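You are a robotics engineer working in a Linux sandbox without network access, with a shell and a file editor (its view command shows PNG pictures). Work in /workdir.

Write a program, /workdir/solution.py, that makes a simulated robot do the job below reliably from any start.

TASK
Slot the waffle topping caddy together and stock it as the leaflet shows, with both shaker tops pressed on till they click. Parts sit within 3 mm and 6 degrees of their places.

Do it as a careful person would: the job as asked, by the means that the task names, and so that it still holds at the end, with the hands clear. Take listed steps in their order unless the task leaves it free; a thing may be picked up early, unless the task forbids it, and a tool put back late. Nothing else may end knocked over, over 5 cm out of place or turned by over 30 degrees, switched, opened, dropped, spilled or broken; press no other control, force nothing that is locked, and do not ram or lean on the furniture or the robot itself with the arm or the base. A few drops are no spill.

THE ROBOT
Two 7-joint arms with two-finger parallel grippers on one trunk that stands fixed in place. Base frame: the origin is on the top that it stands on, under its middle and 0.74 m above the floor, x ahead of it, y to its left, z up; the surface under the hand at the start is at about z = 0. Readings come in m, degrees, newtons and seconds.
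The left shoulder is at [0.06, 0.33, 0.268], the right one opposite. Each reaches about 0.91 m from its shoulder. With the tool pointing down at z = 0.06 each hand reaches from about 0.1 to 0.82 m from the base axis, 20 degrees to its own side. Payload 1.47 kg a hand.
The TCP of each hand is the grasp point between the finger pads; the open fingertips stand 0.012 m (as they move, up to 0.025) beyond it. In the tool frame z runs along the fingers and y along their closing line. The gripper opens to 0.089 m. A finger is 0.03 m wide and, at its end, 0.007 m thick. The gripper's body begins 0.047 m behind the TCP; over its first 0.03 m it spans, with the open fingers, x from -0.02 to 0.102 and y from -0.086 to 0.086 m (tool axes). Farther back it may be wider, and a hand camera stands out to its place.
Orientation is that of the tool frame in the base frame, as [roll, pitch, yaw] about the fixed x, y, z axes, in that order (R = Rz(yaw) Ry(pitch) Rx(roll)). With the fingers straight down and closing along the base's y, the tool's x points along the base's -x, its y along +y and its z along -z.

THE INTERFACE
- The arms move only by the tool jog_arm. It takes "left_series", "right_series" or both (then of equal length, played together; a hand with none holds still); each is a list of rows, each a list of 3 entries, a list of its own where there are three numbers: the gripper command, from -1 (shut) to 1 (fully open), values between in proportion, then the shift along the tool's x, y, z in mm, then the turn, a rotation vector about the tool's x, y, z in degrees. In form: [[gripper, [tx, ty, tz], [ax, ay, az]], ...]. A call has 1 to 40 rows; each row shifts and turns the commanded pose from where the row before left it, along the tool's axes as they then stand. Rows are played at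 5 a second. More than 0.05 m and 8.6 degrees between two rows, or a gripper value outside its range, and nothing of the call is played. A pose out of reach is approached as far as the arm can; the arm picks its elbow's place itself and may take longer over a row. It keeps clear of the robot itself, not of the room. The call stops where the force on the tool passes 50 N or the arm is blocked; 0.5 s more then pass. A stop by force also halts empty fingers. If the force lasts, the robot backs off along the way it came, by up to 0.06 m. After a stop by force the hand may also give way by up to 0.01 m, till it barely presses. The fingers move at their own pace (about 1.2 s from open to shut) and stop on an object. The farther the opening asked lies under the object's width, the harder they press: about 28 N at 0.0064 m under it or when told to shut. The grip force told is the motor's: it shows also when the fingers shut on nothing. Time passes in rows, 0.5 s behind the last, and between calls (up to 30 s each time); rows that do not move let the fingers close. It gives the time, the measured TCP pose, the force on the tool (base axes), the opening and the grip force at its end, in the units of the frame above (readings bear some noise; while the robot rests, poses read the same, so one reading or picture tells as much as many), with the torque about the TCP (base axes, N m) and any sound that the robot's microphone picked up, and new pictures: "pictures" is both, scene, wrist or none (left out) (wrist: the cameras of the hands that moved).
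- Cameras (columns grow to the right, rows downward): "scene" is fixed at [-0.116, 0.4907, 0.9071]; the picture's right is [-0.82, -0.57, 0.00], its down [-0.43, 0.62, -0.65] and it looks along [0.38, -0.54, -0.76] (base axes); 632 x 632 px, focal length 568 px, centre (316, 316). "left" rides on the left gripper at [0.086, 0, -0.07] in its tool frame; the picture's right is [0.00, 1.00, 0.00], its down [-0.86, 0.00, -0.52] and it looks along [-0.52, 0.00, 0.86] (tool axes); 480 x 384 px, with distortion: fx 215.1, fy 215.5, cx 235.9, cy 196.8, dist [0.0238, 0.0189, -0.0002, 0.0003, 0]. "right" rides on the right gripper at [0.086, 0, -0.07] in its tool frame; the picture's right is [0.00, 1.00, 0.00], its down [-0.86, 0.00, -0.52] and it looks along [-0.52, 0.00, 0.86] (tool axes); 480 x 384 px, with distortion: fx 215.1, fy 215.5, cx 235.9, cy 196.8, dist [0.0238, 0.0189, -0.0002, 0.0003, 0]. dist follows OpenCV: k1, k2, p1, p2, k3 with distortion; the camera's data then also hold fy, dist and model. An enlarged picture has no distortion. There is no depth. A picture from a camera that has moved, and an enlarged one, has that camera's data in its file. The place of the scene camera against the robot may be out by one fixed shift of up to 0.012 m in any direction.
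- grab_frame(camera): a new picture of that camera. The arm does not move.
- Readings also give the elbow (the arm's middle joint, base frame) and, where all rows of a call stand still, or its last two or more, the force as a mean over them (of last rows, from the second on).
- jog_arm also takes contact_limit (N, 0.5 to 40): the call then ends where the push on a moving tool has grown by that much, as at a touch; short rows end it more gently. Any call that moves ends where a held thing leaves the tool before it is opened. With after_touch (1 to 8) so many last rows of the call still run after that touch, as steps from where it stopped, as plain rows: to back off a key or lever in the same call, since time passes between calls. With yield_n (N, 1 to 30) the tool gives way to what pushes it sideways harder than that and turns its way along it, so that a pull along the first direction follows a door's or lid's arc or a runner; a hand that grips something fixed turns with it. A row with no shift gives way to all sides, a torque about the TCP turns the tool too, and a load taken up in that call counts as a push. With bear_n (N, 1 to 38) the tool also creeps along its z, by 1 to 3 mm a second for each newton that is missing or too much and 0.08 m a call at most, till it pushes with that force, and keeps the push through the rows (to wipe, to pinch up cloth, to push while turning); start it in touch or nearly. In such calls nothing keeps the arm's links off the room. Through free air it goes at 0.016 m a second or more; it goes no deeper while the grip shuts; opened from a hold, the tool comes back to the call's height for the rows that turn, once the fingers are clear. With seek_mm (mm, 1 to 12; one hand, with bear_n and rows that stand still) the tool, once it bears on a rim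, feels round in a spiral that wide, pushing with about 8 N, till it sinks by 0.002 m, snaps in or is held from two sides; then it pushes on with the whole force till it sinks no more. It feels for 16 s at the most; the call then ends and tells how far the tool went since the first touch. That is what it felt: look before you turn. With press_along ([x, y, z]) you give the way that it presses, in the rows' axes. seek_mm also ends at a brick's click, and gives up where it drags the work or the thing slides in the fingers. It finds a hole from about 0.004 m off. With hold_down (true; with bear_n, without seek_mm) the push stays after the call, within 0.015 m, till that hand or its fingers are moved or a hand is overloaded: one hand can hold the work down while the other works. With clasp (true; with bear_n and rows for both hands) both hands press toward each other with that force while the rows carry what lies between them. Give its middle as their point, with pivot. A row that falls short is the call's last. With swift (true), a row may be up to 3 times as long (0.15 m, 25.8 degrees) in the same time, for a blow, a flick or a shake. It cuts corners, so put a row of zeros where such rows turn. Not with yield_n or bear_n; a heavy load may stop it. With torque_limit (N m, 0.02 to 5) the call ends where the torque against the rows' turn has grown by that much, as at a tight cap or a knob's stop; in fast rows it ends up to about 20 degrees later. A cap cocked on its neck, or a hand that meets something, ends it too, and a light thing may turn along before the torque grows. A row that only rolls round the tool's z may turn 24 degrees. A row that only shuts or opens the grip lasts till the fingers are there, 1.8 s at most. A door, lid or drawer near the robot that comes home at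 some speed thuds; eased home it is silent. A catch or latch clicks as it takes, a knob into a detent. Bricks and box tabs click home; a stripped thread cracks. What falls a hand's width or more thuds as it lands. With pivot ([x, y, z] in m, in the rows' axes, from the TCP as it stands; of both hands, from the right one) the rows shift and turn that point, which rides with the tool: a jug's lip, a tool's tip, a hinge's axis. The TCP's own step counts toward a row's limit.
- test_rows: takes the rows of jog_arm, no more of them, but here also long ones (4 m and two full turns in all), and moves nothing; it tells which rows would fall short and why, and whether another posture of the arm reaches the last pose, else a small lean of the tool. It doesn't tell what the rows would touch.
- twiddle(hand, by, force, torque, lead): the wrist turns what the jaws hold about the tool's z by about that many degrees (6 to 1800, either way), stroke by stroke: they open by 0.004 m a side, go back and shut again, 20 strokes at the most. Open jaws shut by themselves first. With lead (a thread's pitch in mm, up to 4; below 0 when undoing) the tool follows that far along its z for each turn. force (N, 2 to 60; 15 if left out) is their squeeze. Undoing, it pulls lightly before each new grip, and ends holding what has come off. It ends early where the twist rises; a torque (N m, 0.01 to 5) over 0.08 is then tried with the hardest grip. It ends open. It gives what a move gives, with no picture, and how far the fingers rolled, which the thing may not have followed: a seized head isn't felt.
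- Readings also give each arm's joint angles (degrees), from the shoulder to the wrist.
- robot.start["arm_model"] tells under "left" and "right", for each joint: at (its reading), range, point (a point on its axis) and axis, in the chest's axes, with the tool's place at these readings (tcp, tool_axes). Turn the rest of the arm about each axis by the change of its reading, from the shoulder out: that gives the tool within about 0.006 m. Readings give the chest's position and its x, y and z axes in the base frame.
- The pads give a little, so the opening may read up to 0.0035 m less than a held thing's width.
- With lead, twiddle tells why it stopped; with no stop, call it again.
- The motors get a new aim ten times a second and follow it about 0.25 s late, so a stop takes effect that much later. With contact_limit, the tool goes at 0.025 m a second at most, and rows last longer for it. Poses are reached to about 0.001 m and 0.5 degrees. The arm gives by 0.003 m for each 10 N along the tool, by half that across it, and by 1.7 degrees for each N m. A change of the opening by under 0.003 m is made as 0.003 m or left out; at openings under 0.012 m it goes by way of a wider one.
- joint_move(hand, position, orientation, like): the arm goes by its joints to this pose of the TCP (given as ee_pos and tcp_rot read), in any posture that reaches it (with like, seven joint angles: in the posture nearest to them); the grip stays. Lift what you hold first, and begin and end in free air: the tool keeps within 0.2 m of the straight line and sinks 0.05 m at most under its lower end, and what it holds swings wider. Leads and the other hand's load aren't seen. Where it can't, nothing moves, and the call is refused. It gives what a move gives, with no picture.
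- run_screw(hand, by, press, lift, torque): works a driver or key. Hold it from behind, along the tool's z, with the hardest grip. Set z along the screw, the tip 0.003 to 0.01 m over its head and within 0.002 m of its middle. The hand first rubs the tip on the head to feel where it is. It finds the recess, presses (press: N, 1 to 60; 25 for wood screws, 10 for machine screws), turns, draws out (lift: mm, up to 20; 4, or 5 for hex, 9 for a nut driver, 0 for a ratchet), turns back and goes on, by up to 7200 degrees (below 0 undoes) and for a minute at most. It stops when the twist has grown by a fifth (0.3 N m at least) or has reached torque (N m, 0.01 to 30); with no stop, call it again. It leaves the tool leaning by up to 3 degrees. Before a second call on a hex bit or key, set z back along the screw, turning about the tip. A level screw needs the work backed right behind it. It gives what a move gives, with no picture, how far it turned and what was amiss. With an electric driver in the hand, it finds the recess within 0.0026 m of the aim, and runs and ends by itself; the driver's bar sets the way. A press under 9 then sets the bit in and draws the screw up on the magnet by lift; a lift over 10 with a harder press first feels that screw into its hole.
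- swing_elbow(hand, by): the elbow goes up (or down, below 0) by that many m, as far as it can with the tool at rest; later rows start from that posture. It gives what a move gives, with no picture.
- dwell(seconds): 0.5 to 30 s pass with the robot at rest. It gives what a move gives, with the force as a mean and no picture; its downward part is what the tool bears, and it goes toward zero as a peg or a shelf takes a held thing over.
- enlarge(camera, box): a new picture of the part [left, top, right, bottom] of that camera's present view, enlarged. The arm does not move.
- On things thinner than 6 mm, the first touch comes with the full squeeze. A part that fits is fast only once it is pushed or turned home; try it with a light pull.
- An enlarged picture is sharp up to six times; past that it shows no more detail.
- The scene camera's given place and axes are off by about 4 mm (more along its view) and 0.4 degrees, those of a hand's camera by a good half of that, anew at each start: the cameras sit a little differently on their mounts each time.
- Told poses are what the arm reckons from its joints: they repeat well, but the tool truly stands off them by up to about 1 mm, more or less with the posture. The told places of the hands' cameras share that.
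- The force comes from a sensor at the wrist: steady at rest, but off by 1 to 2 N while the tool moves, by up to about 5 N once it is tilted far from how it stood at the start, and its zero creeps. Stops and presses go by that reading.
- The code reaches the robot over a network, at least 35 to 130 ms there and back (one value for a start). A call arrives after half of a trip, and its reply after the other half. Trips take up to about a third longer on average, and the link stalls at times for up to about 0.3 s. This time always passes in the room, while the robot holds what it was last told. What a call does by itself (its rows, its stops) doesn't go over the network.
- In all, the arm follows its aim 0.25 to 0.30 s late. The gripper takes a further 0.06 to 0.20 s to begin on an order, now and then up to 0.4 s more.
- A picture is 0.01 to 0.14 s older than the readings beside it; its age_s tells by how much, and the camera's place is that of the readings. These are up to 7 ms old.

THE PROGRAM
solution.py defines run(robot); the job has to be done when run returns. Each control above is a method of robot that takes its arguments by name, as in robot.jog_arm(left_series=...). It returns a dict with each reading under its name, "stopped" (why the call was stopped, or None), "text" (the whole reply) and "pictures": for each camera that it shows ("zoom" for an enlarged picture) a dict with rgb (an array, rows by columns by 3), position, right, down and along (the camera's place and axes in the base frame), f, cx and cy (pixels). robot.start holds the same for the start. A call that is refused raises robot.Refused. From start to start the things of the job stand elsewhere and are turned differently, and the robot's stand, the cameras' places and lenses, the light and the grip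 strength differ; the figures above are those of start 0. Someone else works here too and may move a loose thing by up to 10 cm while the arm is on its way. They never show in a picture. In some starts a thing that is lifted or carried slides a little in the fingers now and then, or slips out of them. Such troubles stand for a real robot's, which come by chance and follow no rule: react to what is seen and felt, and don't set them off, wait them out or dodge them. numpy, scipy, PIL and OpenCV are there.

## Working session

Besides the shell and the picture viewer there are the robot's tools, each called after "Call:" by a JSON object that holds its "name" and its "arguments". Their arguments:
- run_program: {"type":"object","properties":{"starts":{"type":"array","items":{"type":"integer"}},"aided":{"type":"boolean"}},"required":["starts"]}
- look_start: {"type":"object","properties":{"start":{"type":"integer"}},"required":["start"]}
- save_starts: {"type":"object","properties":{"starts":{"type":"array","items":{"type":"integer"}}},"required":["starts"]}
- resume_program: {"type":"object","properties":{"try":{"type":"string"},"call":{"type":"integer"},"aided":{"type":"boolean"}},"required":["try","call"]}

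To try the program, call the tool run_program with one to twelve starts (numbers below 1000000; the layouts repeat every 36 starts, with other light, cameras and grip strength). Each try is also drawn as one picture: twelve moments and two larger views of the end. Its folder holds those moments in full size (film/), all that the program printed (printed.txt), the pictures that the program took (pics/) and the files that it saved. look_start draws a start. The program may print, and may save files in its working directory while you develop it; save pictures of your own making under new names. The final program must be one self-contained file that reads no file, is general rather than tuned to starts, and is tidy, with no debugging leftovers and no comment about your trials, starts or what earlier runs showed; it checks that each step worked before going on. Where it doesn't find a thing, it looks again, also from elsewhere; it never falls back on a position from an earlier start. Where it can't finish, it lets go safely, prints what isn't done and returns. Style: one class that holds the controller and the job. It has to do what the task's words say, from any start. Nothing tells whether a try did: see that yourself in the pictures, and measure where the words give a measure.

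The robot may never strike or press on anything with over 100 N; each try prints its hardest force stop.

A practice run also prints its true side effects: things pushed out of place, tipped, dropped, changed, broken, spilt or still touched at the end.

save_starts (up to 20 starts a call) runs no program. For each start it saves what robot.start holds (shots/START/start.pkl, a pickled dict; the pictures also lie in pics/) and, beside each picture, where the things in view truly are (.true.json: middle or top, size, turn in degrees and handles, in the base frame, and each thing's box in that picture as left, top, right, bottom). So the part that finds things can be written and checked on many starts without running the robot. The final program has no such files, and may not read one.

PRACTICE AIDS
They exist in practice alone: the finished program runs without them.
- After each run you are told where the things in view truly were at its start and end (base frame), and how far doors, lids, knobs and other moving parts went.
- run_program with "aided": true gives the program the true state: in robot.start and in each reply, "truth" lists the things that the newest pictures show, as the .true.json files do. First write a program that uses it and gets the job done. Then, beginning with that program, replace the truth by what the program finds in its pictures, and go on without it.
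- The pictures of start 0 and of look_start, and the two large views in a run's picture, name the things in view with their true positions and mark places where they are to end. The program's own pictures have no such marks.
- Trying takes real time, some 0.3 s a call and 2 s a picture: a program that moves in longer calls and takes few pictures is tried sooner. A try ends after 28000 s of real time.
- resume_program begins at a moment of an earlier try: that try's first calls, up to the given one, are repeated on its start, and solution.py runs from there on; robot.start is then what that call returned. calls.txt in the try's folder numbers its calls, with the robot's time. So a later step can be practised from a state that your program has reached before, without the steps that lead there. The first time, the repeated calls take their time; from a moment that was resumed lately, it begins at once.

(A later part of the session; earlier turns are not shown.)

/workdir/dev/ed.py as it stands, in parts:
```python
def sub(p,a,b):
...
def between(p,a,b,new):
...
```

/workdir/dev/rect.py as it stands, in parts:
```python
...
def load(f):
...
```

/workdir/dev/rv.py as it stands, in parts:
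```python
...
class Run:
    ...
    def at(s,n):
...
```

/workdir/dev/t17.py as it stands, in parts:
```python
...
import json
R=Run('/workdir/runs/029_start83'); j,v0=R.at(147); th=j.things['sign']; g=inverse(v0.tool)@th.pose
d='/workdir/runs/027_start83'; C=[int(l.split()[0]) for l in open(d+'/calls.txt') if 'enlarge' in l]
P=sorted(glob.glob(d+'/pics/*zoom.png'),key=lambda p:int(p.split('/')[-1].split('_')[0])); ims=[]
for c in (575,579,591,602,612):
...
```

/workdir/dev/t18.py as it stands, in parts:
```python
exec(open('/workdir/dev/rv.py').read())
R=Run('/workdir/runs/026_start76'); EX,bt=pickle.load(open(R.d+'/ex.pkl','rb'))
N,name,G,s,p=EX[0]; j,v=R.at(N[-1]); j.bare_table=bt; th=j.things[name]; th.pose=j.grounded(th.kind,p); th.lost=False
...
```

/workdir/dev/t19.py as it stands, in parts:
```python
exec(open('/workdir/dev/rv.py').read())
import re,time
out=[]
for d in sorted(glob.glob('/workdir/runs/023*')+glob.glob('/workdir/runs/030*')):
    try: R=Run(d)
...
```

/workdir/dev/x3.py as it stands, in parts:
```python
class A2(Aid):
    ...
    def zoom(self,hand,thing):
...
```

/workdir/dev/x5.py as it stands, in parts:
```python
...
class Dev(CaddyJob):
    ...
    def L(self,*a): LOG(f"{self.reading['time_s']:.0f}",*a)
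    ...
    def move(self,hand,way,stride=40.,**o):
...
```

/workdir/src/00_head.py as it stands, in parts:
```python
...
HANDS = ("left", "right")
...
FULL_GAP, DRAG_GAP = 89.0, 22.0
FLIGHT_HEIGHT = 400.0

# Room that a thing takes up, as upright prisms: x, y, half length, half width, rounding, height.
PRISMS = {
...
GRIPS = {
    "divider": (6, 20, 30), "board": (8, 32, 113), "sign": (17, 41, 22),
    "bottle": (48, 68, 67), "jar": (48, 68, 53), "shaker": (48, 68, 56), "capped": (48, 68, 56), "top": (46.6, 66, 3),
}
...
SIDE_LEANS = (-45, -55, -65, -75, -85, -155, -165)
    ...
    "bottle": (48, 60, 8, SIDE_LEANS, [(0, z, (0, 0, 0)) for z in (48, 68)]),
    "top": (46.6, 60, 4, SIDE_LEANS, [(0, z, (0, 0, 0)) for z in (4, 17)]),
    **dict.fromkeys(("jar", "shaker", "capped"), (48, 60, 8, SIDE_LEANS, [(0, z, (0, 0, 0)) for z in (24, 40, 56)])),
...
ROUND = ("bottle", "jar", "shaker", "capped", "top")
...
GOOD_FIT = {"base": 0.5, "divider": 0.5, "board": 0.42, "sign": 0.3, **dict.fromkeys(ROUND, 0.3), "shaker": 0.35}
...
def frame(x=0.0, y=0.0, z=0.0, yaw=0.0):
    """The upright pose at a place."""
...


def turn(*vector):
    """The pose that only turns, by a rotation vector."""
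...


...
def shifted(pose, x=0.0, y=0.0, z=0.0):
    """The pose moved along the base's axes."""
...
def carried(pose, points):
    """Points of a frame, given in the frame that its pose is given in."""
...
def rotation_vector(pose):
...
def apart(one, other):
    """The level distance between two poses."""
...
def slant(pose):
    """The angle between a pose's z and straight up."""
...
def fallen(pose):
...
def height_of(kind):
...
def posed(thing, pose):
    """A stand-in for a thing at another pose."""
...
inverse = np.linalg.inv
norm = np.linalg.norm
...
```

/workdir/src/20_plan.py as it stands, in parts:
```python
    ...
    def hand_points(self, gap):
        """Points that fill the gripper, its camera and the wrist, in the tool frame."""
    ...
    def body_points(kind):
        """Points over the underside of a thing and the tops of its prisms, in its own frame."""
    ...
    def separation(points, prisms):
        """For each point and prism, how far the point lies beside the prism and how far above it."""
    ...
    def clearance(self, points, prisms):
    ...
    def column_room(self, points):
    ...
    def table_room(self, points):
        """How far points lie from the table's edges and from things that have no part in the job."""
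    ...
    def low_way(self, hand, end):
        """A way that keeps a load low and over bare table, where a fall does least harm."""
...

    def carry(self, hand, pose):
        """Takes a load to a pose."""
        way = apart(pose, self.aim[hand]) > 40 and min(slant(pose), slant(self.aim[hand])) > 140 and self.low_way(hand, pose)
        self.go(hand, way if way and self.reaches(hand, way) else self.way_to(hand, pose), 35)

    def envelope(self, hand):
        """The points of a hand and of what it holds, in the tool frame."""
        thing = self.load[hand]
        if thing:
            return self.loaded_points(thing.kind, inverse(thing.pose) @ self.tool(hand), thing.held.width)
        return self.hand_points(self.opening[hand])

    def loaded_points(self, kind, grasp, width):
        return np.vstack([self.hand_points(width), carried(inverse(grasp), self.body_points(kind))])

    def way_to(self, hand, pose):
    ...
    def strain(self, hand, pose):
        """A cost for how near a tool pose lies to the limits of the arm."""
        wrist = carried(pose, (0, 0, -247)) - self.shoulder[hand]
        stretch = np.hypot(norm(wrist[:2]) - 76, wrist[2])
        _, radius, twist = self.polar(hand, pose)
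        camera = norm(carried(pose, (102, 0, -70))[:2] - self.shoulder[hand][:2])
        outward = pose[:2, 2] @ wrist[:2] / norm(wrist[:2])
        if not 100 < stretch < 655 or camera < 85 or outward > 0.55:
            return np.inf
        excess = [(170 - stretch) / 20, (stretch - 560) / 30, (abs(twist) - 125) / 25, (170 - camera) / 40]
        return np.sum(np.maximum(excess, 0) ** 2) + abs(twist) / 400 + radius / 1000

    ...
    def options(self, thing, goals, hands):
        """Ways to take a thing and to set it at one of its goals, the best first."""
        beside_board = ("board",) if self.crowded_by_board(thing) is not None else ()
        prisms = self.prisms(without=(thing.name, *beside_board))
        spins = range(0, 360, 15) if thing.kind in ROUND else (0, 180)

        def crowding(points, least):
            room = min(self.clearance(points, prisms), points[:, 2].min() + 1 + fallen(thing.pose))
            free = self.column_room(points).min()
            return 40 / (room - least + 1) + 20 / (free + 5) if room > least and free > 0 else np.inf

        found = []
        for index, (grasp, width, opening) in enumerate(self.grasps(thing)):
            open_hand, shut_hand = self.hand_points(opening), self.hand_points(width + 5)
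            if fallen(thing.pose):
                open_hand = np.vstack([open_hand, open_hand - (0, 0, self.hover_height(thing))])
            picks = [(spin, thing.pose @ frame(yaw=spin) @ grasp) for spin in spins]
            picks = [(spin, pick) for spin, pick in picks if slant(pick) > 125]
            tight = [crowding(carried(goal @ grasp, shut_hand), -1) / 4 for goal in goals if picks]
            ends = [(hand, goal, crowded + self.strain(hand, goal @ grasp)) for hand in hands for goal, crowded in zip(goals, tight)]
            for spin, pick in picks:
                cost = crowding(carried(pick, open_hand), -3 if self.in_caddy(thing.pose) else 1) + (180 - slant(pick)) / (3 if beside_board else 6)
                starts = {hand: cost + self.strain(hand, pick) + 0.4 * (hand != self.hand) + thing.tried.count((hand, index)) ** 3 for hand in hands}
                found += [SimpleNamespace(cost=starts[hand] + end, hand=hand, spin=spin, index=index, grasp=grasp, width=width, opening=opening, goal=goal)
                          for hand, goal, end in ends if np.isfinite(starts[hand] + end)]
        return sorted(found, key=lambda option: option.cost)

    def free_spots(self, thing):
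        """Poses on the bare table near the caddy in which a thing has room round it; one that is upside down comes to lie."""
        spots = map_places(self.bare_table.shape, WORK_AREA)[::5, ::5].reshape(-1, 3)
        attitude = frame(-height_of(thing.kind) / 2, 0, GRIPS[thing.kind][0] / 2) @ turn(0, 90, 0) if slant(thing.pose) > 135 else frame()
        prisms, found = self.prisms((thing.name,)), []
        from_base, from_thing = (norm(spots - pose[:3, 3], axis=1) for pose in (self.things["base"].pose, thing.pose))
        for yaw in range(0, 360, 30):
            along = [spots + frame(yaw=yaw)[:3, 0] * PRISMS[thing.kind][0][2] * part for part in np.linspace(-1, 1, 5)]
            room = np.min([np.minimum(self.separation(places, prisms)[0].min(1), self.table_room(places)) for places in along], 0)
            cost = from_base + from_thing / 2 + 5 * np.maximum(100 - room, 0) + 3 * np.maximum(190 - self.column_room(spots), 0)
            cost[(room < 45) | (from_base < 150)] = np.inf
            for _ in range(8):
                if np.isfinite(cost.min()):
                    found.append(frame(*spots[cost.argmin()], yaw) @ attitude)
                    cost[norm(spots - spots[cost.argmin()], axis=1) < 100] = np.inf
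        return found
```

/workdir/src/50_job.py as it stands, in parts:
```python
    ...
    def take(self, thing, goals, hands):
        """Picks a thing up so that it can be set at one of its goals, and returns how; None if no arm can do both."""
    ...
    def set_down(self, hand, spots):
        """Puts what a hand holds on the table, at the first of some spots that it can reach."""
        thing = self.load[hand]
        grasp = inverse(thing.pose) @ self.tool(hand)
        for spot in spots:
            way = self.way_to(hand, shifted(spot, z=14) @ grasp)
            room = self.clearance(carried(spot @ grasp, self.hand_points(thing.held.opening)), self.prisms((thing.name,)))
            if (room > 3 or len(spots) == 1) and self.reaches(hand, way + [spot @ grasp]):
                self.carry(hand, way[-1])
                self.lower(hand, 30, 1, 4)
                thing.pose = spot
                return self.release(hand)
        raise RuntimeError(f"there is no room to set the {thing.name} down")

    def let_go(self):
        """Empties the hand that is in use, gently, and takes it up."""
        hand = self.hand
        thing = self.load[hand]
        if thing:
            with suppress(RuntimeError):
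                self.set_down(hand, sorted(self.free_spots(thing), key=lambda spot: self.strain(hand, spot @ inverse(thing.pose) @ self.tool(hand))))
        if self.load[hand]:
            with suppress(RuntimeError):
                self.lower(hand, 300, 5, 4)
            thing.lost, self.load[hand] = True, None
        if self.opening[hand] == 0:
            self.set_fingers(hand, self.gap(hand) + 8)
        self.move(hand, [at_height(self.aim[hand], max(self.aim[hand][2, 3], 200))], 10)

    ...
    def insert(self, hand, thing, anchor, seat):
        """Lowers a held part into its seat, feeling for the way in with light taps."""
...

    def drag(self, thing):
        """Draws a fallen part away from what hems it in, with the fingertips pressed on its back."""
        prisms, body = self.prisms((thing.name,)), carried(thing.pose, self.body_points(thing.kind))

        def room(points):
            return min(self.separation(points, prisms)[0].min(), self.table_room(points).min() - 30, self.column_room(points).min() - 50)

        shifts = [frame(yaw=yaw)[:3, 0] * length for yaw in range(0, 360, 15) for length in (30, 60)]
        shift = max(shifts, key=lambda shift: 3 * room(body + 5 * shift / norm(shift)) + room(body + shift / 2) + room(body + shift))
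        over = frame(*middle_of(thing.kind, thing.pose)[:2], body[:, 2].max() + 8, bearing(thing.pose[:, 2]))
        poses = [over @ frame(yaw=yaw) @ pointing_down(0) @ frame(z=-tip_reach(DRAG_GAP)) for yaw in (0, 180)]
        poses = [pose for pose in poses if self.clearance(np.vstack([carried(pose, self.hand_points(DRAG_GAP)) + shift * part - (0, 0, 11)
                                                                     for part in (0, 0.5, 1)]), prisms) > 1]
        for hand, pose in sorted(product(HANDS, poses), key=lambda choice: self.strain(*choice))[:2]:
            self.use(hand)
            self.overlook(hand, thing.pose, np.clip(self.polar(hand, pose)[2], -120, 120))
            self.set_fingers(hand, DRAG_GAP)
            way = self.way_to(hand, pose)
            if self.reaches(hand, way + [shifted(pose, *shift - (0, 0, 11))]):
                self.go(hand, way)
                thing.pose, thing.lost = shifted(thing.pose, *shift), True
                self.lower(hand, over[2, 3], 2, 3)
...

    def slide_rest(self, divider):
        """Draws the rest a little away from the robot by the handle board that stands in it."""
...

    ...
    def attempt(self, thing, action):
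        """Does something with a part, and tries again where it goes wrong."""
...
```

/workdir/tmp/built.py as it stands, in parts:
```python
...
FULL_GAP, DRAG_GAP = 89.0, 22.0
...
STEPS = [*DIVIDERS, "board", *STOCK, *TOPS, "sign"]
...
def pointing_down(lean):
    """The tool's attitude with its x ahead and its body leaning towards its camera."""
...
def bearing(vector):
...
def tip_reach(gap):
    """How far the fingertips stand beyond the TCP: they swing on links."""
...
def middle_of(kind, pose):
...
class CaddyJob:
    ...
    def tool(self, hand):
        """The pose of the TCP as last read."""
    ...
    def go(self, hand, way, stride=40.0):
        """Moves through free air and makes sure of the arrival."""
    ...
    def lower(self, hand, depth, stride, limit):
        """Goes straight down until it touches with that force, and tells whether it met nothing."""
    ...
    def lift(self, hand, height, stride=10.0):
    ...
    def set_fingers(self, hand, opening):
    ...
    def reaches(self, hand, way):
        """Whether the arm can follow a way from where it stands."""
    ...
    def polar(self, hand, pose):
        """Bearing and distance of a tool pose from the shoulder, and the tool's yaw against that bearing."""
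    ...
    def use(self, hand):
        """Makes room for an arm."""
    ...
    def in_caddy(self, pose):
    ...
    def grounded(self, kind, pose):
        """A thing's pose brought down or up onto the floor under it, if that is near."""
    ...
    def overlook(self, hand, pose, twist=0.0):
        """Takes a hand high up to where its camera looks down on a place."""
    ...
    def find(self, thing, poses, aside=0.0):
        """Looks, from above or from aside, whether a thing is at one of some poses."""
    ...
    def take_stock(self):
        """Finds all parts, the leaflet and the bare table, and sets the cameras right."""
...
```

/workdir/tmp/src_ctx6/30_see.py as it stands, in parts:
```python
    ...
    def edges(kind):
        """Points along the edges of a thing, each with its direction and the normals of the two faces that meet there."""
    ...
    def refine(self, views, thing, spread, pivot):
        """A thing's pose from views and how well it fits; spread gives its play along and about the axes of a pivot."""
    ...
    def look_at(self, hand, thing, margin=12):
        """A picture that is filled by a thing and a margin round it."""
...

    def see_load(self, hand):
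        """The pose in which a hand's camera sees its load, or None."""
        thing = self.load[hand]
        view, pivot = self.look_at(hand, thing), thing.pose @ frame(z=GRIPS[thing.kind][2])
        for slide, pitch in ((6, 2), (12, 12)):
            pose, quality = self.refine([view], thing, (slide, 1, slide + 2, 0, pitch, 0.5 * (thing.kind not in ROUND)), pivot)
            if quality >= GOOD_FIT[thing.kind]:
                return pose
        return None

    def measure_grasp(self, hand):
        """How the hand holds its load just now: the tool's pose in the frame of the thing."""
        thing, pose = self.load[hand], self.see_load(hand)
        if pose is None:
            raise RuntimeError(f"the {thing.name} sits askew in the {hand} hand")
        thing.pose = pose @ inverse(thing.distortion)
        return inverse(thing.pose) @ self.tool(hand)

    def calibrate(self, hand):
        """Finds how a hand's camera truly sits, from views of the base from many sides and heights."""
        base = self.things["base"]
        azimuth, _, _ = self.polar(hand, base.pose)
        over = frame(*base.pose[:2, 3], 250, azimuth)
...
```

```bash
cd /workdir && python - <<'E'
import sys; sys.path.insert(0,'dev')
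from ed import *
between('30_see.py','    def see_load(self, hand):','    def calibrate','''    def see_load(self, hand):
        """The pose in which a hand's camera sees its load, which may have slid and tipped in the fingers, or None."""
        thing = self.load[hand]
        view, pivot = self.look_at(hand, thing), thing.pose @ frame(z=GRIPS[thing.kind][2])
        best, least = None, GOOD_FIT[thing.kind]
        for sag, slide, pitch, odds in ((0, 6, 2, 1), (0, 12, 12, 0.76), (16, 10, 20, 0.72)):
            spread = (slide, 1, slide + 2, 0, pitch, 0.5 * (thing.kind not in ROUND))
            pose, quality = self.refine([view], posed(thing, shifted(thing.pose, z=-sag)), spread, pivot)
            if odds * quality >= least:
                best, least = pose, odds * quality
        return best

    def measure_grasp(self, hand):
        """How the hand holds its load just now: the tool's pose in the frame of the thing."""
        thing, pose = self.load[hand], self.see_load(hand)
        thing.pose = shifted(thing.pose, z=-20) if pose is None else pose @ inverse(thing.distortion)
        grasp = inverse(thing.pose) @ self.tool(hand)
        if pose is None or norm(rotation_vector(inverse(grasp) @ thing.held.grasp)) > 14:
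            raise RuntimeError(f"the {thing.name} sits askew in the {hand} hand")
        return grasp

''')
between('20_plan.py','    def carry(self, hand, pose):','    def envelope','''    def carry(self, hand, pose):
        """Takes a load to a pose, and makes sure that it hasn't slid in the fingers before it passes over anything."""
        way = apart(pose, self.aim[hand]) > 40 and min(slant(pose), slant(self.aim[hand])) > 140 and self.low_way(hand, pose)
        if not way or not self.reaches(hand, way):
            return self.go(hand, self.way_to(hand, pose), 35)
        thing = self.load[hand]
        body, prisms = carried(inverse(self.tool(hand)) @ thing.pose, self.body_points(thing.kind)), self.prisms((thing.name,))
        over = [self.separation(carried(step, body), prisms)[0].min() < 4 for step in way]
        stops = [index for index in range(3, len(way)) if over[index] and not over[index - 1]]
        for first, last in zip([0, *stops], [*stops, None]):
            if first and norm((self.measure_grasp(hand) - thing.held.grasp)[:3, 3]) > 11:
                raise RuntimeError(f"the {thing.name} has slid in the {hand} hand")
            self.go(hand, way[first:last], 35)

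''')
sub('20_plan.py','if not 100 < stretch < 655 or camera < 85 or outward > 0.55:','''forearm = self.shoulder[hand][2] + wrist[2] + 100 * min(outward, 0)
        if not 100 < stretch < 655 or camera < 85 or outward > 0.55 or forearm < 62:''')
sub('20_plan.py','''        def crowding(points, least):
            room = min(self.clearance(points, prisms), points[:, 2].min() + 1 + fallen(thing.pose))
            free = self.column_room(points).min()
            return 40 / (room - least + 1) + 20 / (free + 5) if room > least and free > 0 else np.inf
''','''        def crowding(pose, hand_points, least):
            points = carried(pose, hand_points)
            room = min(self.clearance(points, prisms), points[:, 2].min() + 1 + fallen(thing.pose))
            free = self.column_room(points).min()
            if room <= least or free <= 0 or slant(pose) < 140 and self.clearance(carried(pose, [WRIST]), prisms) < 100:
                return np.inf
            return 40 / (room - least + 1) + 20 / (free + 5)
''')
sub('20_plan.py','crowding(carried(goal @ grasp, shut_hand), -1)','crowding(goal @ grasp, shut_hand, -1)')
sub('20_plan.py','crowding(carried(pick, open_hand), -3','crowding(pick, open_hand, -3')
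sub('20_plan.py','wrist = carried(pose, (0, 0, -247))','wrist = carried(pose, WRIST)')
sub('20_plan.py','if slant(pick) > 125]','if slant(pick) > (100 if thing.kind == "top" else 125)]')
sub('00_head.py','FLIGHT_HEIGHT = 400.0\n','FLIGHT_HEIGHT = 400.0\nWRIST = (0, 0, -247)\n')
sub('00_head.py','"top": (46.6, 60, 4, SIDE_LEANS, [(0, z, (0, 0, 0)) for z in (4, 17)]),','"top": (46.6, 60, 8, [107], [(0, -2, (0, 0, 0))]),')
sub('20_plan.py','''        """Poses on the bare table near the caddy in which a thing has room round it; one that is upside down comes to lie."""''','''        """Poses on the bare table near the caddy in which a thing has room round it.

        A thing that is upside down can't be stood up in one go: a container comes to lie, a top is left to tip onto its rim.
        """''')
sub('20_plan.py','''        attitude = frame(-height_of(thing.kind) / 2, 0, GRIPS[thing.kind][0] / 2) @ turn(0, 90, 0) if slant(thing.pose) > 135 else frame()
''','''        attitude = frame()
        if slant(thing.pose) > 135:
            attitude = frame(z=45) @ turn(0, -55, 0) if thing.kind == "top" else frame(-height_of(thing.kind) / 2, 0, 24) @ turn(0, 90, 0)
''')
sub('50_job.py','''                self.lower(hand, 30, 1, 4)
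                thing.pose = spot
''','''                self.lower(hand, 14 if fallen(spot) else 45, 1, 4)
                thing.pose, thing.lost = spot, fallen(spot)
''')
sub('50_job.py','''            with suppress(RuntimeError):
                self.set_down(hand, sorted(self.free_spots(thing), key=lambda spot: self.strain(hand, spot @ inverse(thing.pose) @ self.tool(hand))))
''','''            grasp = inverse(thing.pose) @ self.tool(hand)
            with suppress(RuntimeError):
                self.set_down(hand, sorted(self.free_spots(thing), key=lambda spot: self.strain(hand, spot @ grasp) + apart(spot, thing.pose) / 30))
''')
between('50_job.py','        prisms, body = self.prisms((thing.name,)), carried(thing.pose, self.body_points(thing.kind))\n\n        def room','        over = frame(*middle_of','''        prisms, body = self.prisms((thing.name,)), carried(thing.pose, self.edges(thing.kind)[::2, 0])

        def crowding(shift):
            pushes = min(self.clearance(body + shift * part / 12, prisms) for part in range(13)) < min(self.clearance(body, prisms), 3) - 1
            gaps = np.c_[self.separation(body + shift, prisms)[0], self.table_room(body + shift) - 30, self.column_room(body + shift) - 50]
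            return np.exp(-gaps / 25).sum(1).mean() + 100 * pushes

        shift = min((frame(yaw=yaw)[:3, 0] * length for yaw in range(0, 360, 15) for length in (0, 30, 60, 90)), key=crowding)
''')
E
python - <<'E'
exec(open('/workdir/dev/rv.py').read())
import json
R=Run('/workdir/runs/029_start83'); j,v0=R.at(147); th=j.things['sign']; g=inverse(v0.tool)@th.pose
d='/workdir/runs/027_start83'; C=[int(l.split()[0]) for l in open(d+'/calls.txt') if 'enlarge' in l]
P=sorted(glob.glob(d+'/pics/*zoom.png'),key=lambda p:int(p.split('/')[-1].split('_')[0]))
for c in (575,579,591):
    f=P[C.index(c)]; p=json.load(open(f[:-3]+'json')); p['rgb']=np.array(Image.open(f).convert('RGB')); v=j.view('right',p); v.gap=17
    th.pose=v.tool@g; j.load['right']=th; j.look_at=lambda *a:v; p=j.see_load('right'); e=inverse(th.pose)@p; print(c,e[:3,3],rotation_vector(e))
import time
for run,k in (('030_start73',2),('030_start75',2),('030_start76',-6),('026_start76',0),('030_start78',0),('030_start76',1)):
    R=Run('/workdir/runs/'+run); EX,bt=pickle.load(open(R.d+'/ex.pkl','rb'))
    N,name,G,s,p=EX[k]; j,v=R.at(N[-1]); j.bare_table=bt; th=j.things[name]; th.pose=j.grounded(th.kind,p); th.lost=False; t=time.time()
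    O=j.options(th,j.free_spots(th),HANDS); print(run,name,round(slant(p)),len(O),round(time.time()-t,1))
    for o in O[:2]:
        pick=th.pose@frame(yaw=o.spin)@o.grasp; print('  ',o.hand,round(o.cost,1),o.index,slant(pick),slant(o.goal@o.grasp),carried(pick,j.hand_points(o.opening))[:,2].min(),carried(o.goal@o.grasp,j.hand_points(o.width))[:,2].min(),carried(o.goal,j.body_points(th.kind))[:,2].min())
E
```

```text
575 [ -3.77   0.38 -22.78] [-0.    9.04  0.06]
579 [ 2.81 -0.82 -8.32] [-0.    0.22 -0.04]
591 [ -1.06   0.05 -22.44] [-0.    0.77  0.12]
030_start73 first shaker top 180 66 0.3
   left 23.5 6 107.0000000000002 128.00000000000003 2.981721631962671 3.560529356963869 25.91375736806649
   left 23.5 6 107.0000000000002 128.00000000000003 2.981721631962671 3.560529356963869 25.91375736806649
030_start75 second shaker top 180 86 0.3
   right 23.0 6 107.00000000000009 128.00000000000003 2.98172163196271 3.560529356963869 25.91375736806649
   left 23.0 6 106.99999999999994 128.00000000000003 2.981721631962696 3.560529356963869 25.91375736806649
030_start76 sprinkles jar 0 21187 0.7
   left 3.0 0 179.99999914622634 180.0 56.925231365627766 53.0 0.0
   left 3.0 0 180.0 180.0 56.92523136562802 53.0 0.0
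026_start76 first divider 90 0 0.3
030_start78 second divider 90 11 0.3
   right 10.5 6 173.00000000000102 97.00000000000001 49.54594837747287 7.628384557132762 0.0
   right 10.5 6 173.00000000000102 97.00000000000001 49.54594837747287 7.628384557132762 0.0
030_start76 blueberry jar 90 668 1.2
   left 6.5 16 165.00000000000028 105.00000000000001 14.401332550900722 21.09915426946739 0.0
   left 6.7 17 165.00000000000028 105.00000000000001 14.401332550900808 37.09915426946739 0.0
```

```bash
cd /workdir && python - <<'E'
import sys; sys.path.insert(0,'dev')
from ed import *
between('50_job.py','    def drag(self, thing):','    def slide_rest','''    def way_clear(self, thing):
        """The shift over the table that gives a fallen thing the most room without its pushing anything."""
        prisms, body = self.prisms((thing.name,)), carried(thing.pose, self.edges(thing.kind)[::2, 0])

        def crowding(shift):
            pushes = min(self.clearance(body + shift * part / 12, prisms) for part in range(13)) < min(self.clearance(body, prisms), 3) - 1
            gaps = np.c_[self.separation(body + shift, prisms)[0], self.table_room(body + shift) - 30, self.column_room(body + shift) - 50]
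            return np.inf if pushes else np.exp(-gaps / 25).sum()

        return min((frame(yaw=yaw)[:3, 0] * length for yaw in range(0, 360, 15) for length in (0, 30, 60, 90)), key=crowding)

    def drag(self, thing):
        """Draws a fallen part away from what hems it in, with the fingertips pressed on its back."""
        shift, back = self.way_clear(thing), carried(thing.pose, self.body_points(thing.kind))[:, 2].max()
        over = frame(*middle_of(thing.kind, thing.pose)[:2], back + tip_reach(DRAG_GAP) - 3, bearing(thing.pose[:, 2]))
        poses = [over @ frame(yaw=yaw) @ pointing_down(0) for yaw in (0, 180) if shift.any()]
        for hand, pose in sorted(product(HANDS, poses), key=lambda choice: self.strain(*choice)):
            swept = np.vstack([carried(pose, self.hand_points(DRAG_GAP)) + shift * part / 4 for part in range(5)])
            if self.strain(hand, pose) > 20 or self.clearance(swept, self.prisms((thing.name,))) < 1:
                continue
            self.use(hand)
            self.overlook(hand, thing.pose, np.clip(self.polar(hand, pose)[2], -120, 120))
            self.set_fingers(hand, DRAG_GAP)
            way = self.way_to(hand, shifted(pose, z=11))
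            if self.reaches(hand, [*way, pose, shifted(pose, *shift)]):
                self.go(hand, way)
                thing.pose, thing.lost = shifted(thing.pose, *shift), True
                self.lower(hand, back + 6, 2, 3)
                self.move(hand, [shifted(self.aim[hand], *shift)], 3, bear_n=5)
                self.aim[hand] = self.tool(hand)
                return self.lift(hand, 40, 5)

''')
E
cat > dev/x9.py <<'E'
class Topple(Dev):
    """practice: lay parts over on purpose, then stand them up again"""
    def topple(self,th):
        rng=self.rng; S=self.free_spots(th); o=self.take(th,S,HANDS)
        if not o: return
        hand=o.hand; g=inverse(th.pose)@self.tool(hand); pr=self.prisms((th.name,)); b=self.things['base'].pose
        for _ in range(3000):
            s=rng.choice([-1,1])
            tilt=turn(s*35,0,0) if th.kind=='top' else turn(0,-60,0) if th.kind in ROUND else turn(s*50,0,0)
            p=frame(*b[:2,3]+rng.uniform(-230,230,2),0,rng.uniform(0,360))@tilt; B=carried(p,self.body_points(th.kind))
            p=shifted(p,z=(65 if th.kind=='top' else 8 if th.kind in ROUND else 22)-B[:,2].min()); r=self.separation(B,pr)[0].min(); H=carried(p@g,self.hand_points(70))
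            lo=60 if th.kind=='top' else 8
            if lo<r<lo+25 and not self.in_caddy(p) and self.table_room(B).min()>70 and self.column_room(H).min()>30 and self.strain(hand,p@g)<3 and self.clearance(H,pr)>10 and H[:,2].min()>5 and self.clearance(carried(p@g,[WRIST]),pr)>100:
                way=self.way_to(hand,p@g)
                if self.reaches(hand,way): self.go(hand,way); break
        self.load[hand]=None; self.set_fingers(hand,70 if th.kind in ROUND else 30); a=self.aim[hand]@frame(z=-50); self.go(hand,[a,shifted(a,z=60)],10); th.lost=True
        self.L('TROUBLE DROPPED',th.name)
    def stand(self,th):
        if fallen(th.pose): self.free(th); raise RuntimeError('again')
        if not self.find(th,[th.pose]): th.lost=True; raise RuntimeError('not standing')
        self.L('TROUBLE-FREE DONE',th.name)
    def work(self):
        self.take_stock()
        self.rng=np.random.default_rng(SEED+int(abs(self.robot.start['right_ee_pos'][1])*1e4)+int(self.robot.start['pictures']['scene']['f']*100))
        for g in GROUPS:
            th=self.things[STEPS[self.rng.choice(g)]]
            try: self.attempt(th,self.topple); self.attempt(th,self.stand)
            except RuntimeError as e: print('Stopped',e)
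SEED=0; GROUPS=[[9,10],[3,4,5,6,7,8],[0,0,11]]
Dev=Topple
E
cat > dev/s.sh <<'E'
cd /workdir; python dev/sm.py $1 | grep -v SEARCH | sed -E 's/\[[0-9]+, [0-9]+, [0-9]+, ([0-9]+, )?([0-9]+)\]/#\2/; s/couldn.t be brought.*/again/; s/ shaker top/ top/; s/\.0([],])/\1/g' | awk '{k=$2 $3 $4 $5 $6; if (c[k]++<5 || $1=="==") print; if ($1=="==") delete c}'
E
python dev/build.py x_rec.py x_aid.py x5.py x9.py
```

```text
1845 lines
```

Call:
{"name": "run_program", "arguments": {"starts": [40,41,43,44], "aided": true}}

```text
start 40: the program ran to its end; ended at 450 s after 301 calls; force stops 0; side effects: none; picture: runs/031_start40/film.png
truly, at the start (base frame, m): cross divider middle [0.34, 0.315, 0.028], turned -74.0 degrees; cross divider middle [0.393, 0.33, 0.028], turned -74.0 degrees; handle board middle [0.446, 0.346, 0.072], turned -74.0 degrees; toppings sign middle [0.192, 0.214, 0.022], turned -112.0 degrees; sugar shaker middle [0.379, -0.165, 0.043], turned 22.0 degrees; cinnamon shaker middle [0.182, -0.182, 0.043], turned 112.0 degrees; strawberry sauce bottle middle [0.377, -0.248, 0.065], turned 157.0 degrees; caramel sauce bottle middle [0.368, -0.35, 0.065], turned 50.0 degrees; sprinkles jar middle [0.28, -0.268, 0.044], turned -106.0 degrees; blueberry jar middle [0.496, 0.072, 0.044], turned -18.0 degrees; shaker top middle [0.261, -0.168, 0.009], turned 105.0 degrees; shaker top middle [0.103, -0.157, 0.009], turned -91.0 degrees; divider rest middle [0.393, 0.33, 0.011], turned -74.0 degrees; caddy base middle [0.301, 0.024, 0.024], turned -91.0 degrees; scrap tray middle [0.425, 0.586, 0.015], turned -91.0 degrees; leaflet middle [0.628, -0.264, 0.133], turned -91.0 degrees
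truly, at the end (base frame, m): cross divider middle [0.61, 0.382, 0.023], turned 30.0 degrees; cross divider middle [0.393, 0.33, 0.028], turned -74.0 degrees; handle board middle [0.446, 0.346, 0.072], turned -74.0 degrees; toppings sign middle [0.192, 0.214, 0.022], turned -112.0 degrees; sugar shaker middle [0.379, -0.165, 0.043], turned 22.0 degrees; cinnamon shaker middle [0.182, -0.182, 0.043], turned 112.0 degrees; strawberry sauce bottle middle [0.377, -0.248, 0.065], turned 157.0 degrees; caramel sauce bottle middle [0.368, -0.35, 0.065], turned 50.0 degrees; sprinkles jar middle [0.28, -0.268, 0.044], turned -106.0 degrees; blueberry jar middle [0.45, 0.0, 0.044], turned 49.0 degrees; shaker top middle [0.261, -0.168, 0.009], turned 105.0 degrees; divider rest middle [0.393, 0.33, 0.011], turned -74.0 degrees; scrap tray middle [0.425, 0.586, 0.015], turned -91.0 degrees

start 41: the program ran to its end; ended at 405 s after 270 calls; force stops 0; side effects: none; picture: runs/031_start41/film.png
truly, at the start (base frame, m): cross divider middle [0.434, 0.118, 0.028], turned -46.0 degrees; cross divider middle [0.473, 0.156, 0.028], turned -46.0 degrees; handle board middle [0.512, 0.195, 0.072], turned -46.0 degrees; cinnamon shaker middle [0.19, -0.487, 0.043], turned -89.0 degrees; strawberry sauce bottle middle [0.498, -0.467, 0.065], turned 25.0 degrees; caramel sauce bottle middle [0.448, -0.065, 0.065], turned 5.0 degrees; sprinkles jar middle [0.269, -0.404, 0.044], turned 77.0 degrees; blueberry jar middle [0.498, -0.227, 0.044], turned -84.0 degrees; shaker top middle [0.41, -0.248, 0.009], turned -46.0 degrees; shaker top middle [0.322, -0.3, 0.009], turned 91.0 degrees; divider rest middle [0.473, 0.156, 0.011], turned -46.0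 degrees; caddy base middle [0.31, -0.103, 0.024], turned -85.0 degrees; leaflet middle [0.668, -0.351, 0.133], turned -85.0 degrees
truly, at the end (base frame, m): cross divider middle [0.434, 0.118, 0.028], turned -46.0 degrees; cross divider middle [0.473, 0.156, 0.028], turned -46.0 degrees; handle board middle [0.512, 0.195, 0.072], turned -46.0 degrees; toppings sign middle [0.187, -0.209, 0.022], turned -12.0 degrees; sugar shaker middle [0.093, -0.193, 0.043], turned -101.0 degrees; cinnamon shaker middle [0.19, -0.487, 0.043], turned -89.0 degrees; strawberry sauce bottle middle [0.498, -0.467, 0.065], turned 25.0 degrees; caramel sauce bottle middle [0.448, -0.065, 0.065], turned 5.0 degrees; sprinkles jar middle [0.269, -0.404, 0.044], turned 77.0 degrees; blueberry jar middle [0.41, -0.381, 0.044], turned 30.0 degrees; shaker top middle [0.41, -0.248, 0.009], turned -46.0 degrees; shaker top middle [0.215, -0.301, 0.009], turned -120.0 degrees; caddy base middle [0.31, -0.103, 0.024], turned -85.0 degrees

start 43: the program ran to its end; ended at 1144 s after 796 calls; force stops 3, the hardest at 53 N; side effects: none; picture: runs/031_start43/film.png
truly, at the start (base frame, m): cross divider middle [0.166, 0.064, 0.028], turned -73.0 degrees; cross divider middle [0.219, 0.08, 0.028], turned -73.0 degrees; handle board middle [0.271, 0.096, 0.072], turned -73.0 degrees; toppings sign middle [0.155, -0.224, 0.022], turned 6.0 degrees; sugar shaker middle [0.457, -0.22, 0.043], turned 51.0 degrees; cinnamon shaker middle [0.42, -0.304, 0.043], turned -89.0 degrees; strawberry sauce bottle middle [0.409, -0.104, 0.065], turned -180.0 degrees; caramel sauce bottle middle [0.341, -0.425, 0.065], turned -81.0 degrees; sprinkles jar middle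 [0.334, -0.593, 0.044], turned 31.0 degrees; blueberry jar middle [0.224, -0.356, 0.044], turned 10.0 degrees; shaker top middle [0.076, -0.456, 0.009], turned 98.0 degrees; shaker top middle [0.145, -0.425, 0.009], turned 97.0 degrees; caddy base middle [0.291, -0.145, 0.024], turned -88.0 degrees; divider rest middle [0.219, 0.08, 0.011], turned -73.0 degrees; leaflet middle [0.62, -0.354, 0.133], turned -84.0 degrees
truly, at the end (base frame, m): cross divider middle [0.429, 0.221, 0.023], turned -150.0 degrees; cross divider middle [0.217, 0.08, 0.028], turned -74.0 degrees; handle board middle [0.269, 0.095, 0.072], turned -74.0 degrees; toppings sign middle [0.155, -0.224, 0.022], turned 6.0 degrees; sugar shaker middle [0.231, -0.52, 0.043], turned 163.0 degrees; cinnamon shaker middle [0.42, -0.304, 0.043], turned -89.0 degrees; strawberry sauce bottle middle [0.409, -0.104, 0.065], turned -180.0 degrees; caramel sauce bottle middle [0.341, -0.425, 0.065], turned -81.0 degrees; sprinkles jar middle [0.334, -0.593, 0.044], turned 31.0 degrees; blueberry jar middle [0.224, -0.356, 0.044], turned 10.0 degrees; shaker top middle [0.391, 0.066, 0.009], turned -144.0 degrees; shaker top middle [0.145, -0.425, 0.009], turned 97.0 degrees; scrap tray middle [0.385, 0.425, 0.015], turned -87.0 degrees; divider rest middle [0.217, 0.08, 0.011], turned -74.0 degrees
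Stopped all attempts with the first shaker top failed

start 44: the program ran to its end; ended at 496 s after 335 calls; force stops 0; side effects: none; picture: runs/031_start44/film.png
truly, at the start (base frame, m): cross divider middle [0.226, 0.277, 0.028], turned -95.0 degrees; cross divider middle [0.281, 0.273, 0.028], turned -95.0 degrees; handle board middle [0.336, 0.268, 0.072], turned -95.0 degrees; toppings sign middle [0.606, 0.089, 0.022], turned -123.0 degrees; sugar shaker middle [0.126, -0.135, 0.043], turned 160.0 degrees; cinnamon shaker middle [0.163, -0.005, 0.043], turned 166.0 degrees; strawberry sauce bottle middle [0.361, -0.266, 0.065], turned 98.0 degrees; caramel sauce bottle middle [0.111, -0.217, 0.065], turned -74.0 degrees; sprinkles jar middle [0.485, -0.201, 0.044], turned -109.0 degrees; blueberry jar middle [0.29, -0.198, 0.044], turned -129.0 degrees; shaker top middle [0.431, 0.135, 0.009], turned -80.0 degrees; shaker top middle [0.456, 0.013, 0.009], turned 90.0 degrees; leaflet middle [0.646, -0.212, 0.133], turned -85.0 degrees; caddy base middle [0.305, -0.018, 0.024], turned -84.0 degrees; divider rest middle [0.281, 0.273, 0.011], turned -95.0 degrees
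truly, at the end (base frame, m): cross divider middle [0.227, 0.28, 0.028], turned -95.0 degrees; cross divider middle [0.281, 0.273, 0.028], turned -94.0 degrees; handle board middle [0.336, 0.268, 0.072], turned -94.0 degrees; toppings sign middle [0.606, 0.089, 0.022], turned -123.0 degrees; strawberry sauce bottle middle [0.361, -0.266, 0.065], turned 98.0 degrees; caramel sauce bottle middle [0.111, -0.217, 0.065], turned -74.0 degrees; sprinkles jar middle [0.57, 0.4, 0.044], turned 16.0 degrees; blueberry jar middle [0.29, -0.198, 0.044], turned -129.0 degrees; shaker top middle [0.437, 0.127, 0.009], turned -140.0 degrees; shaker top middle [0.456, 0.013, 0.009], turned 90.0 degrees; divider rest middle [0.281, 0.273, 0.011], turned -94.0 degrees; caddy base middle [0.306, -0.019, 0.024], turned -84.0 degrees
```

```bash
cd /workdir; bash dev/s.sh 031; grep -h -B3 -A1 -E "move .*(stopped)" runs/031*/log.txt | cut -c1-230 | head -40
```

```text
== 031_start40 done 3 taps 0 450 s ['469']
   223 TROUBLE DROPPED second top
   240 TROUBLE-FREE DONE second top
   268 TROUBLE DROPPED blueberry jar
   296 EXAMINE blueberry jar #70 7 0.40 slant 88 [378, 172, 23] err [0.8, 1.8, 1.1] TILT 90
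   306 FREE blueberry jar
   342 TROUBLE again
   349 TROUBLE-FREE DONE blueberry jar
   376 TROUBLE DROPPED first divider
   401 EXAMINE first divider #89 4 0.55 slant 90 [520, 176, 2] err [0.7, 1.1, 0.7] -0.5 TILT 90
   408 FREE first divider
   442 TROUBLE again
   450 TROUBLE-FREE DONE first divider
== 031_start41 done 3 taps 0 405 s ['418']
   210 TROUBLE DROPPED second top
   228 TROUBLE-FREE DONE second top
   258 TROUBLE DROPPED blueberry jar
   285 EXAMINE blueberry jar #68 4 0.37 slant 90 [171, 35, 22] err [1.3, 2, 1.6] TILT 90
   290 FREE blueberry jar
   329 TROUBLE again
   336 TROUBLE-FREE DONE blueberry jar
   363 TROUBLE DROPPED sign
   390 EXAMINE sign #85 8 0.38 slant 0 [188, -210, 20] err [0.7, 1.1, 1.9] 0.3
   405 TROUBLE-FREE DONE sign
== 031_start43 done 2 taps 0 1144 s ['1447']
   228 TROUBLE DROPPED first top
   268 EXAMINE first top #67 1 0.58 slant 180 [391, 66, 8] err [-0.1, 0.1, 1.1] TILT 180
   269 FREE first top
   286 TROUBLE the left hand can't get to the first top
   326 FREE first top
   349 TROUBLE the left hand can't get to the first top
   381 FREE first top
   398 TROUBLE the left hand can't get to the first top
   430 FREE first top
   447 TROUBLE the left hand can't get to the first top
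   479 FREE first top
   497 TROUBLE the left hand can't get to the first top
   PRINT Stopped all attempts with the first top failed
   783 TROUBLE DROPPED sugar shaker
   811 EXAMINE sugar shaker #209 9 0.37 slant 90 [279, -296, 24] err [-2.4, -0.7, -0.1] TILT 90
   821 FREE sugar shaker
   858 TROUBLE again
   866 TROUBLE-FREE DONE sugar shaker
   898 TROUBLE DROPPED first divider
   922 EXAMINE first divider #226 6 0.74 slant 65 [374, 25, 11] err [-0.3, -0, -0.2] -0.4 TILT 66
   945 FREE first divider
   981 TROUBLE the left arm was stopped (stopped in row 34 (left hand): the arm was blocked (hand on something outside); the commande
   1016 EXAMINE first divider #243 5 0.60 slant 90 [431, 198, 2] err [0.2, -0.1, 0.8] 0.5 TILT 90
   1023 FREE first divider
   1056 TROUBLE the left arm was stopped (stopped in row 2 (left hand): the force on the tool passed its limit at 51 N (the readings 
   1095 EXAMINE first divider #256 6 0.68 slant 90 [441, 201, 2] err [-0.3, -0.1, 0.7] -0.5 TILT 90
   1101 FREE first divider
   1136 TROUBLE again
   1144 TROUBLE-FREE DONE first divider
== 031_start44 done 3 taps 0 496 s ['523']
   207 TROUBLE DROPPED first top
   228 TROUBLE-FREE DONE first top
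   268 TROUBLE DROPPED sprinkles jar
   301 EXAMINE sprinkles jar #69 6 0.47 slant 90 [194, 122, 25] err [-0.4, -0.2, -0.8] TILT 90
   301 FREE sprinkles jar
   336 TROUBLE the left arm was stopped (stopped in row 29 (left hand): the arm was blocked (forearm on something outside); the comma
   370 EXAMINE sprinkles jar #82 5 0.48 slant 90 [537, 363, 24] err [-0.1, 0.2, -0.4] TILT 90
   375 FREE sprinkles jar
   412 TROUBLE again
   420 TROUBLE-FREE DONE sprinkles jar
   452 TROUBLE DROPPED first divider
   487 EXAMINE first divider #99 6 0.57 slant 0 [226, 280, 27] err [-0.1, 0.7, 0.7] 0.7
   496 TROUBLE-FREE DONE first divider
958 CHOOSE first divider ('left', 14.9, 0, 'grasp', 6, [430.0, 220.0]) [362.0, 8.0]
958  #232 l see first divider q0.60 d [0.3, 0.1, 0.1] [-0.0, -0.0, 0.0] err [0.8, 0.0, -1.4] -0.4 TILT 66
960  #233 l see first divider q0.59 d [0.1, -0.0, -0.0] [-0.0, -0.0, 0.0] err [0.7, 0.1, -1.4] -0.3 TILT 66
981   move {} [] [-0.5, -0.3, 0.7] 112.4 stopped in row 34 (left hand): the arm was blocked (hand on something outside); the commanded pose is now the 
PRINT Trying again, as the left arm was stopped (stopped in row 34 (left hand): the arm was blocked (hand on something outside); the commanded pose is now the measured one).
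981 TROUBLE RuntimeError: the left arm was stopped (stopped in row 34 (left hand): the arm was blocked (hand on something outside); the commanded pose is now the measured one)
984   move {} [] [-0.5, -0.3, 0.8] 106.5 stopped in row 13 (left hand): the force on the tool passed its limit at 50 N (the readings are from after the
985   move {'contact_limit': 4} [] [-0.4, -0.2, 0.8] 104.8 stopped in row 4 (left hand): the arm was blocked (hand on something outside); the commanded pose is now the m
985   lower 300 4 STOP after 1.7 foot 63.1
--
1029 CHOOSE first divider ('left', 15.9, 180, 'grasp', 7, [430.0, 220.0]) [420.0, 218.0]
1029  #245 l see first divider q0.61 d [0.3, 0.0, 0.1] [0.0, -0.2, 0.0] err [0.3, -0.3, -0.0] 0.3 TILT 90
1031  #246 l see first divider q0.60 d [-0.0, -0.0, -0.0] [-0.0, 0.1, -0.0] err [0.2, -0.3, -0.0] 0.3 TILT 90
1056   move {} [] [-1.4, -1.8, 17.4] 61.6 stopped in row 2 (left hand): the force on the tool passed its limit at 51 N (the readings are from after the 
PRINT Trying again, as the left arm was stopped (stopped in row 2 (left hand): the force on the tool passed its limit at 51 N (the readings are from after the stop); the commanded pose is now the measured one).
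1056 TROUBLE RuntimeError: the left arm was stopped (stopped in row 2 (left hand): the force on the tool passed its limit at 51 N (the readings are from after the stop); the commanded pose is now the measured one)
1061   move {} [] [-1.4, 0.2, 18.2] 61.0 stopped in row 2 (left hand): the force on the tool passed its limit at 53 N (the readings are from after the 
1062   lower 300 4 STOP after 1.0 foot 13.6
--
327  #72 l see sprinkles jar q0.53 d [-0.6, -0.3, -2.2] [-0.0, -0.1, 0.0] err [0.2, 0.3, -0.7] TILT 90
327  #72 l see sprinkles jar q0.53 d [-0.6, -0.3, -2.2] [-0.0, -0.1, 0.0] err [0.2, 0.3, -0.7] TILT 90
327  #72 l see sprinkles jar q0.44 d [-19.0, -0.2, -2.4] [-0.0, 3.4, 0.0] err [-0.0, 0.2, -0.4] TILT 90
336   move {} [] [3.7, -1.7, -1.4] 110.4 stopped in row 29 (left hand): the arm was blocked (forearm on something outside); the commanded pose is now t
PRINT Trying again, as the left arm was stopped (stopped in row 29 (left hand): the arm was blocked (forearm on something outside); the commanded pose is now the measured one).
336 TROUBLE RuntimeError: the left arm was stopped (stopped in row 29 (left hand): the arm was blocked (forearm on something outside); the commanded pose is now the measured one)
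340   move {} [] [3.2, -1.8, -1.2] 110.4 stopped in row 12 (left hand): the arm was blocked (forearm on something outside); the commanded pose is now t
341   move {'contact_limit': 4} [] [3.3, -1.9, -0.8] 110.8 stopped in row 3 (left hand): the arm was blocked (forearm on something outside); the commanded pose is now th
341   lower 300 4 STOP after -0.4 foot 69.5
```

```bash
cd /workdir && ls runs/031_start43/film runs/031_start44/film | tr '\n' ' '; cat > dev/calls.py <<'E'
import pickle,sys,numpy as np
st,C=pickle.load(open('/workdir/runs/'+sys.argv[1]+'/rec.pkl','rb')); h=sys.argv[2]; a,b=map(float,sys.argv[3:5])
for i,c in enumerate(C):
    r=c[2]
    if isinstance(r,dict) and c[0] in('jog_arm','joint_move') and a<=r['time_s']<=b: print(i,c[0][:5],r['time_s'],len(c[1].get(h+'_series',[])),np.round(np.array(r[h+'_ee_pos'])*1000,1).tolist(),r[h+'_tcp_rot'],np.round(r[h+'_joint angles']).astype(int).tolist(),r[h+'_contact_force'],r[h+'_finger_gap'],(r['stopped'] or '')[28:80])
E
python dev/calls.py 031_start43 left 279 290; python dev/calls.py 031_start43 left 968 986;  python dev/calls.py 031_start43 left 1045 1057; python dev/calls.py 031_start44 left 328 337
python - <<'E'
import cv2,glob,numpy as np
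f=[sorted(glob.glob(f'/workdir/runs/031_start{s}/film/*'))[k] for s,k in((43,1),(44,1))]
cv2.imwrite('/workdir/tmp/a.png',np.hstack([cv2.imread(x) for x in f]))
E
```

```text
runs/031_start43/film: 00_0s.png 01_44s.png 02_81s.png 03_137s.png 04_196s.png 05_278s.png 06_390s.png 07_538s.png 08_705s.png 09_873s.png 10_1023s.png 11_1144s.png  runs/031_start44/film: 00_0s.png 01_26s.png 02_56s.png 03_74s.png 04_103s.png 05_135s.png 06_175s.png 07_223s.png 08_278s.png 09_327s.png 10_408s.png 11_496s.png 194 jog_a 281.4 2 [393.2, 104.3, 34.5] [179.5, -73.2, -94.3] [41, 38, -39, 139, 94, 95, -168] [-0.3, 0.0, 0.6] 0.0605 
195 jog_a 282.8 4 [393.2, 104.3, 30.1] [179.4, -73.2, -94.2] [40, 38, -38, 138, 95, 95, -168] [-0.4, -0.1, 0.6] 0.0605 
196 jog_a 284.7 12 [393.0, 97.3, 28.4] [-179.5, -72.8, -95.2] [41, 38, -38, 138, 96, 94, -168] [-0.8, -0.2, 1.3] 0.0605 : the force on the tool changed by as much as was as
197 jog_a 285.7 1 [394.1, 104.6, 30.6] [179.5, -73.0, -94.6] [40, 38, -38, 138, 94, 95, -168] [-0.2, -0.2, 0.5] 0.0605 
198 jog_a 289.7 17 [393.9, 104.7, 199.1] [179.4, -73.0, -94.6] [47, -2, -46, 146, 76, 78, -143] [-0.2, 0.0, 0.5] 0.0605 
686 jog_a 969.3 14 [406.9, 14.2, 39.1] [-179.7, -18.2, 55.4] [47, 21, 2, 124, -27, 43, 125] [0.1, 0.4, -0.3] 0.0599 
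687 jog_a 971.2 1 [407.1, 13.8, 39.6] [-179.8, -18.2, 55.4] [47, 21, 2, 124, -27, 43, 125] [0.1, 0.4, -0.4] 0.0572 
688 jog_a 973.3 7 [400.0, 3.4, 78.4] [-179.8, -18.2, 55.4] [48, 17, 3, 122, -24, 49, 123] [0.0, 0.2, -0.8] 0.0572 
690 jog_a 980.8 35 [390.4, 220.6, 112.4] [-174.3, -83.8, -65.9] [78, -90, -123, 140, -168, -22, 47] [-0.5, -0.3, 0.7] 0.0572 ): the arm was blocked (hand on something outside); 
692 jog_a 984.2 13 [391.8, 221.6, 106.5] [-175.1, -83.0, -64.5] [80, -86, -128, 142, -153, -22, 29] [-0.5, -0.3, 0.8] 0.0572 ): the force on the tool passed its limit at 50 N (t
693 jog_a 985.4 40 [392.3, 220.6, 104.8] [-164.8, -83.1, -75.0] [80, -87, -129, 141, -154, -22, 28] [-0.4, -0.2, 0.8] 0.0572 : the arm was blocked (hand on something outside); t
736 jog_a 1047.0 7 [472.1, 192.8, 64.2] [-180.0, 7.2, -60.4] [18, 12, 2, 130, -7, 43, -35] [0.0, 0.5, -0.9] 0.0572 
738 jog_a 1053.4 28 [449.6, 252.4, 61.4] [-172.4, -79.3, -68.0] [93, -50, -120, 148, 75, 39, -171] [1.3, -0.9, 25.1] 0.0572 
739 jog_a 1054.5 2 [449.2, 253.9, 60.4] [-174.8, -80.7, -65.7] [94, -50, -122, 148, 74, 41, -170] [3.3, -1.2, 40.4] 0.0572 
740 jog_a 1055.5 2 [449.0, 252.6, 61.6] [-172.6, -78.5, -67.9] [93, -49, -120, 149, 75, 39, -170] [-1.4, -1.8, 17.4] 0.0572 : the force on the tool passed its limit at 51 N (th
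215 jog_a 329.9 10 [199.5, 121.1, 97.2] [179.9, 5.0, -11.4] [58, -29, -5, 167, 1, 46, 42] [0.2, 0.6, -1.4] 0.0468 
217 jog_a 336.2 29 [455.3, 365.7, 110.4] [-177.2, -85.4, -33.1] [66, -84, -136, 151, -97, -25, -30] [3.7, -1.7, -1.4] 0.0468 ): the arm was blocked (forearm on something outside
```

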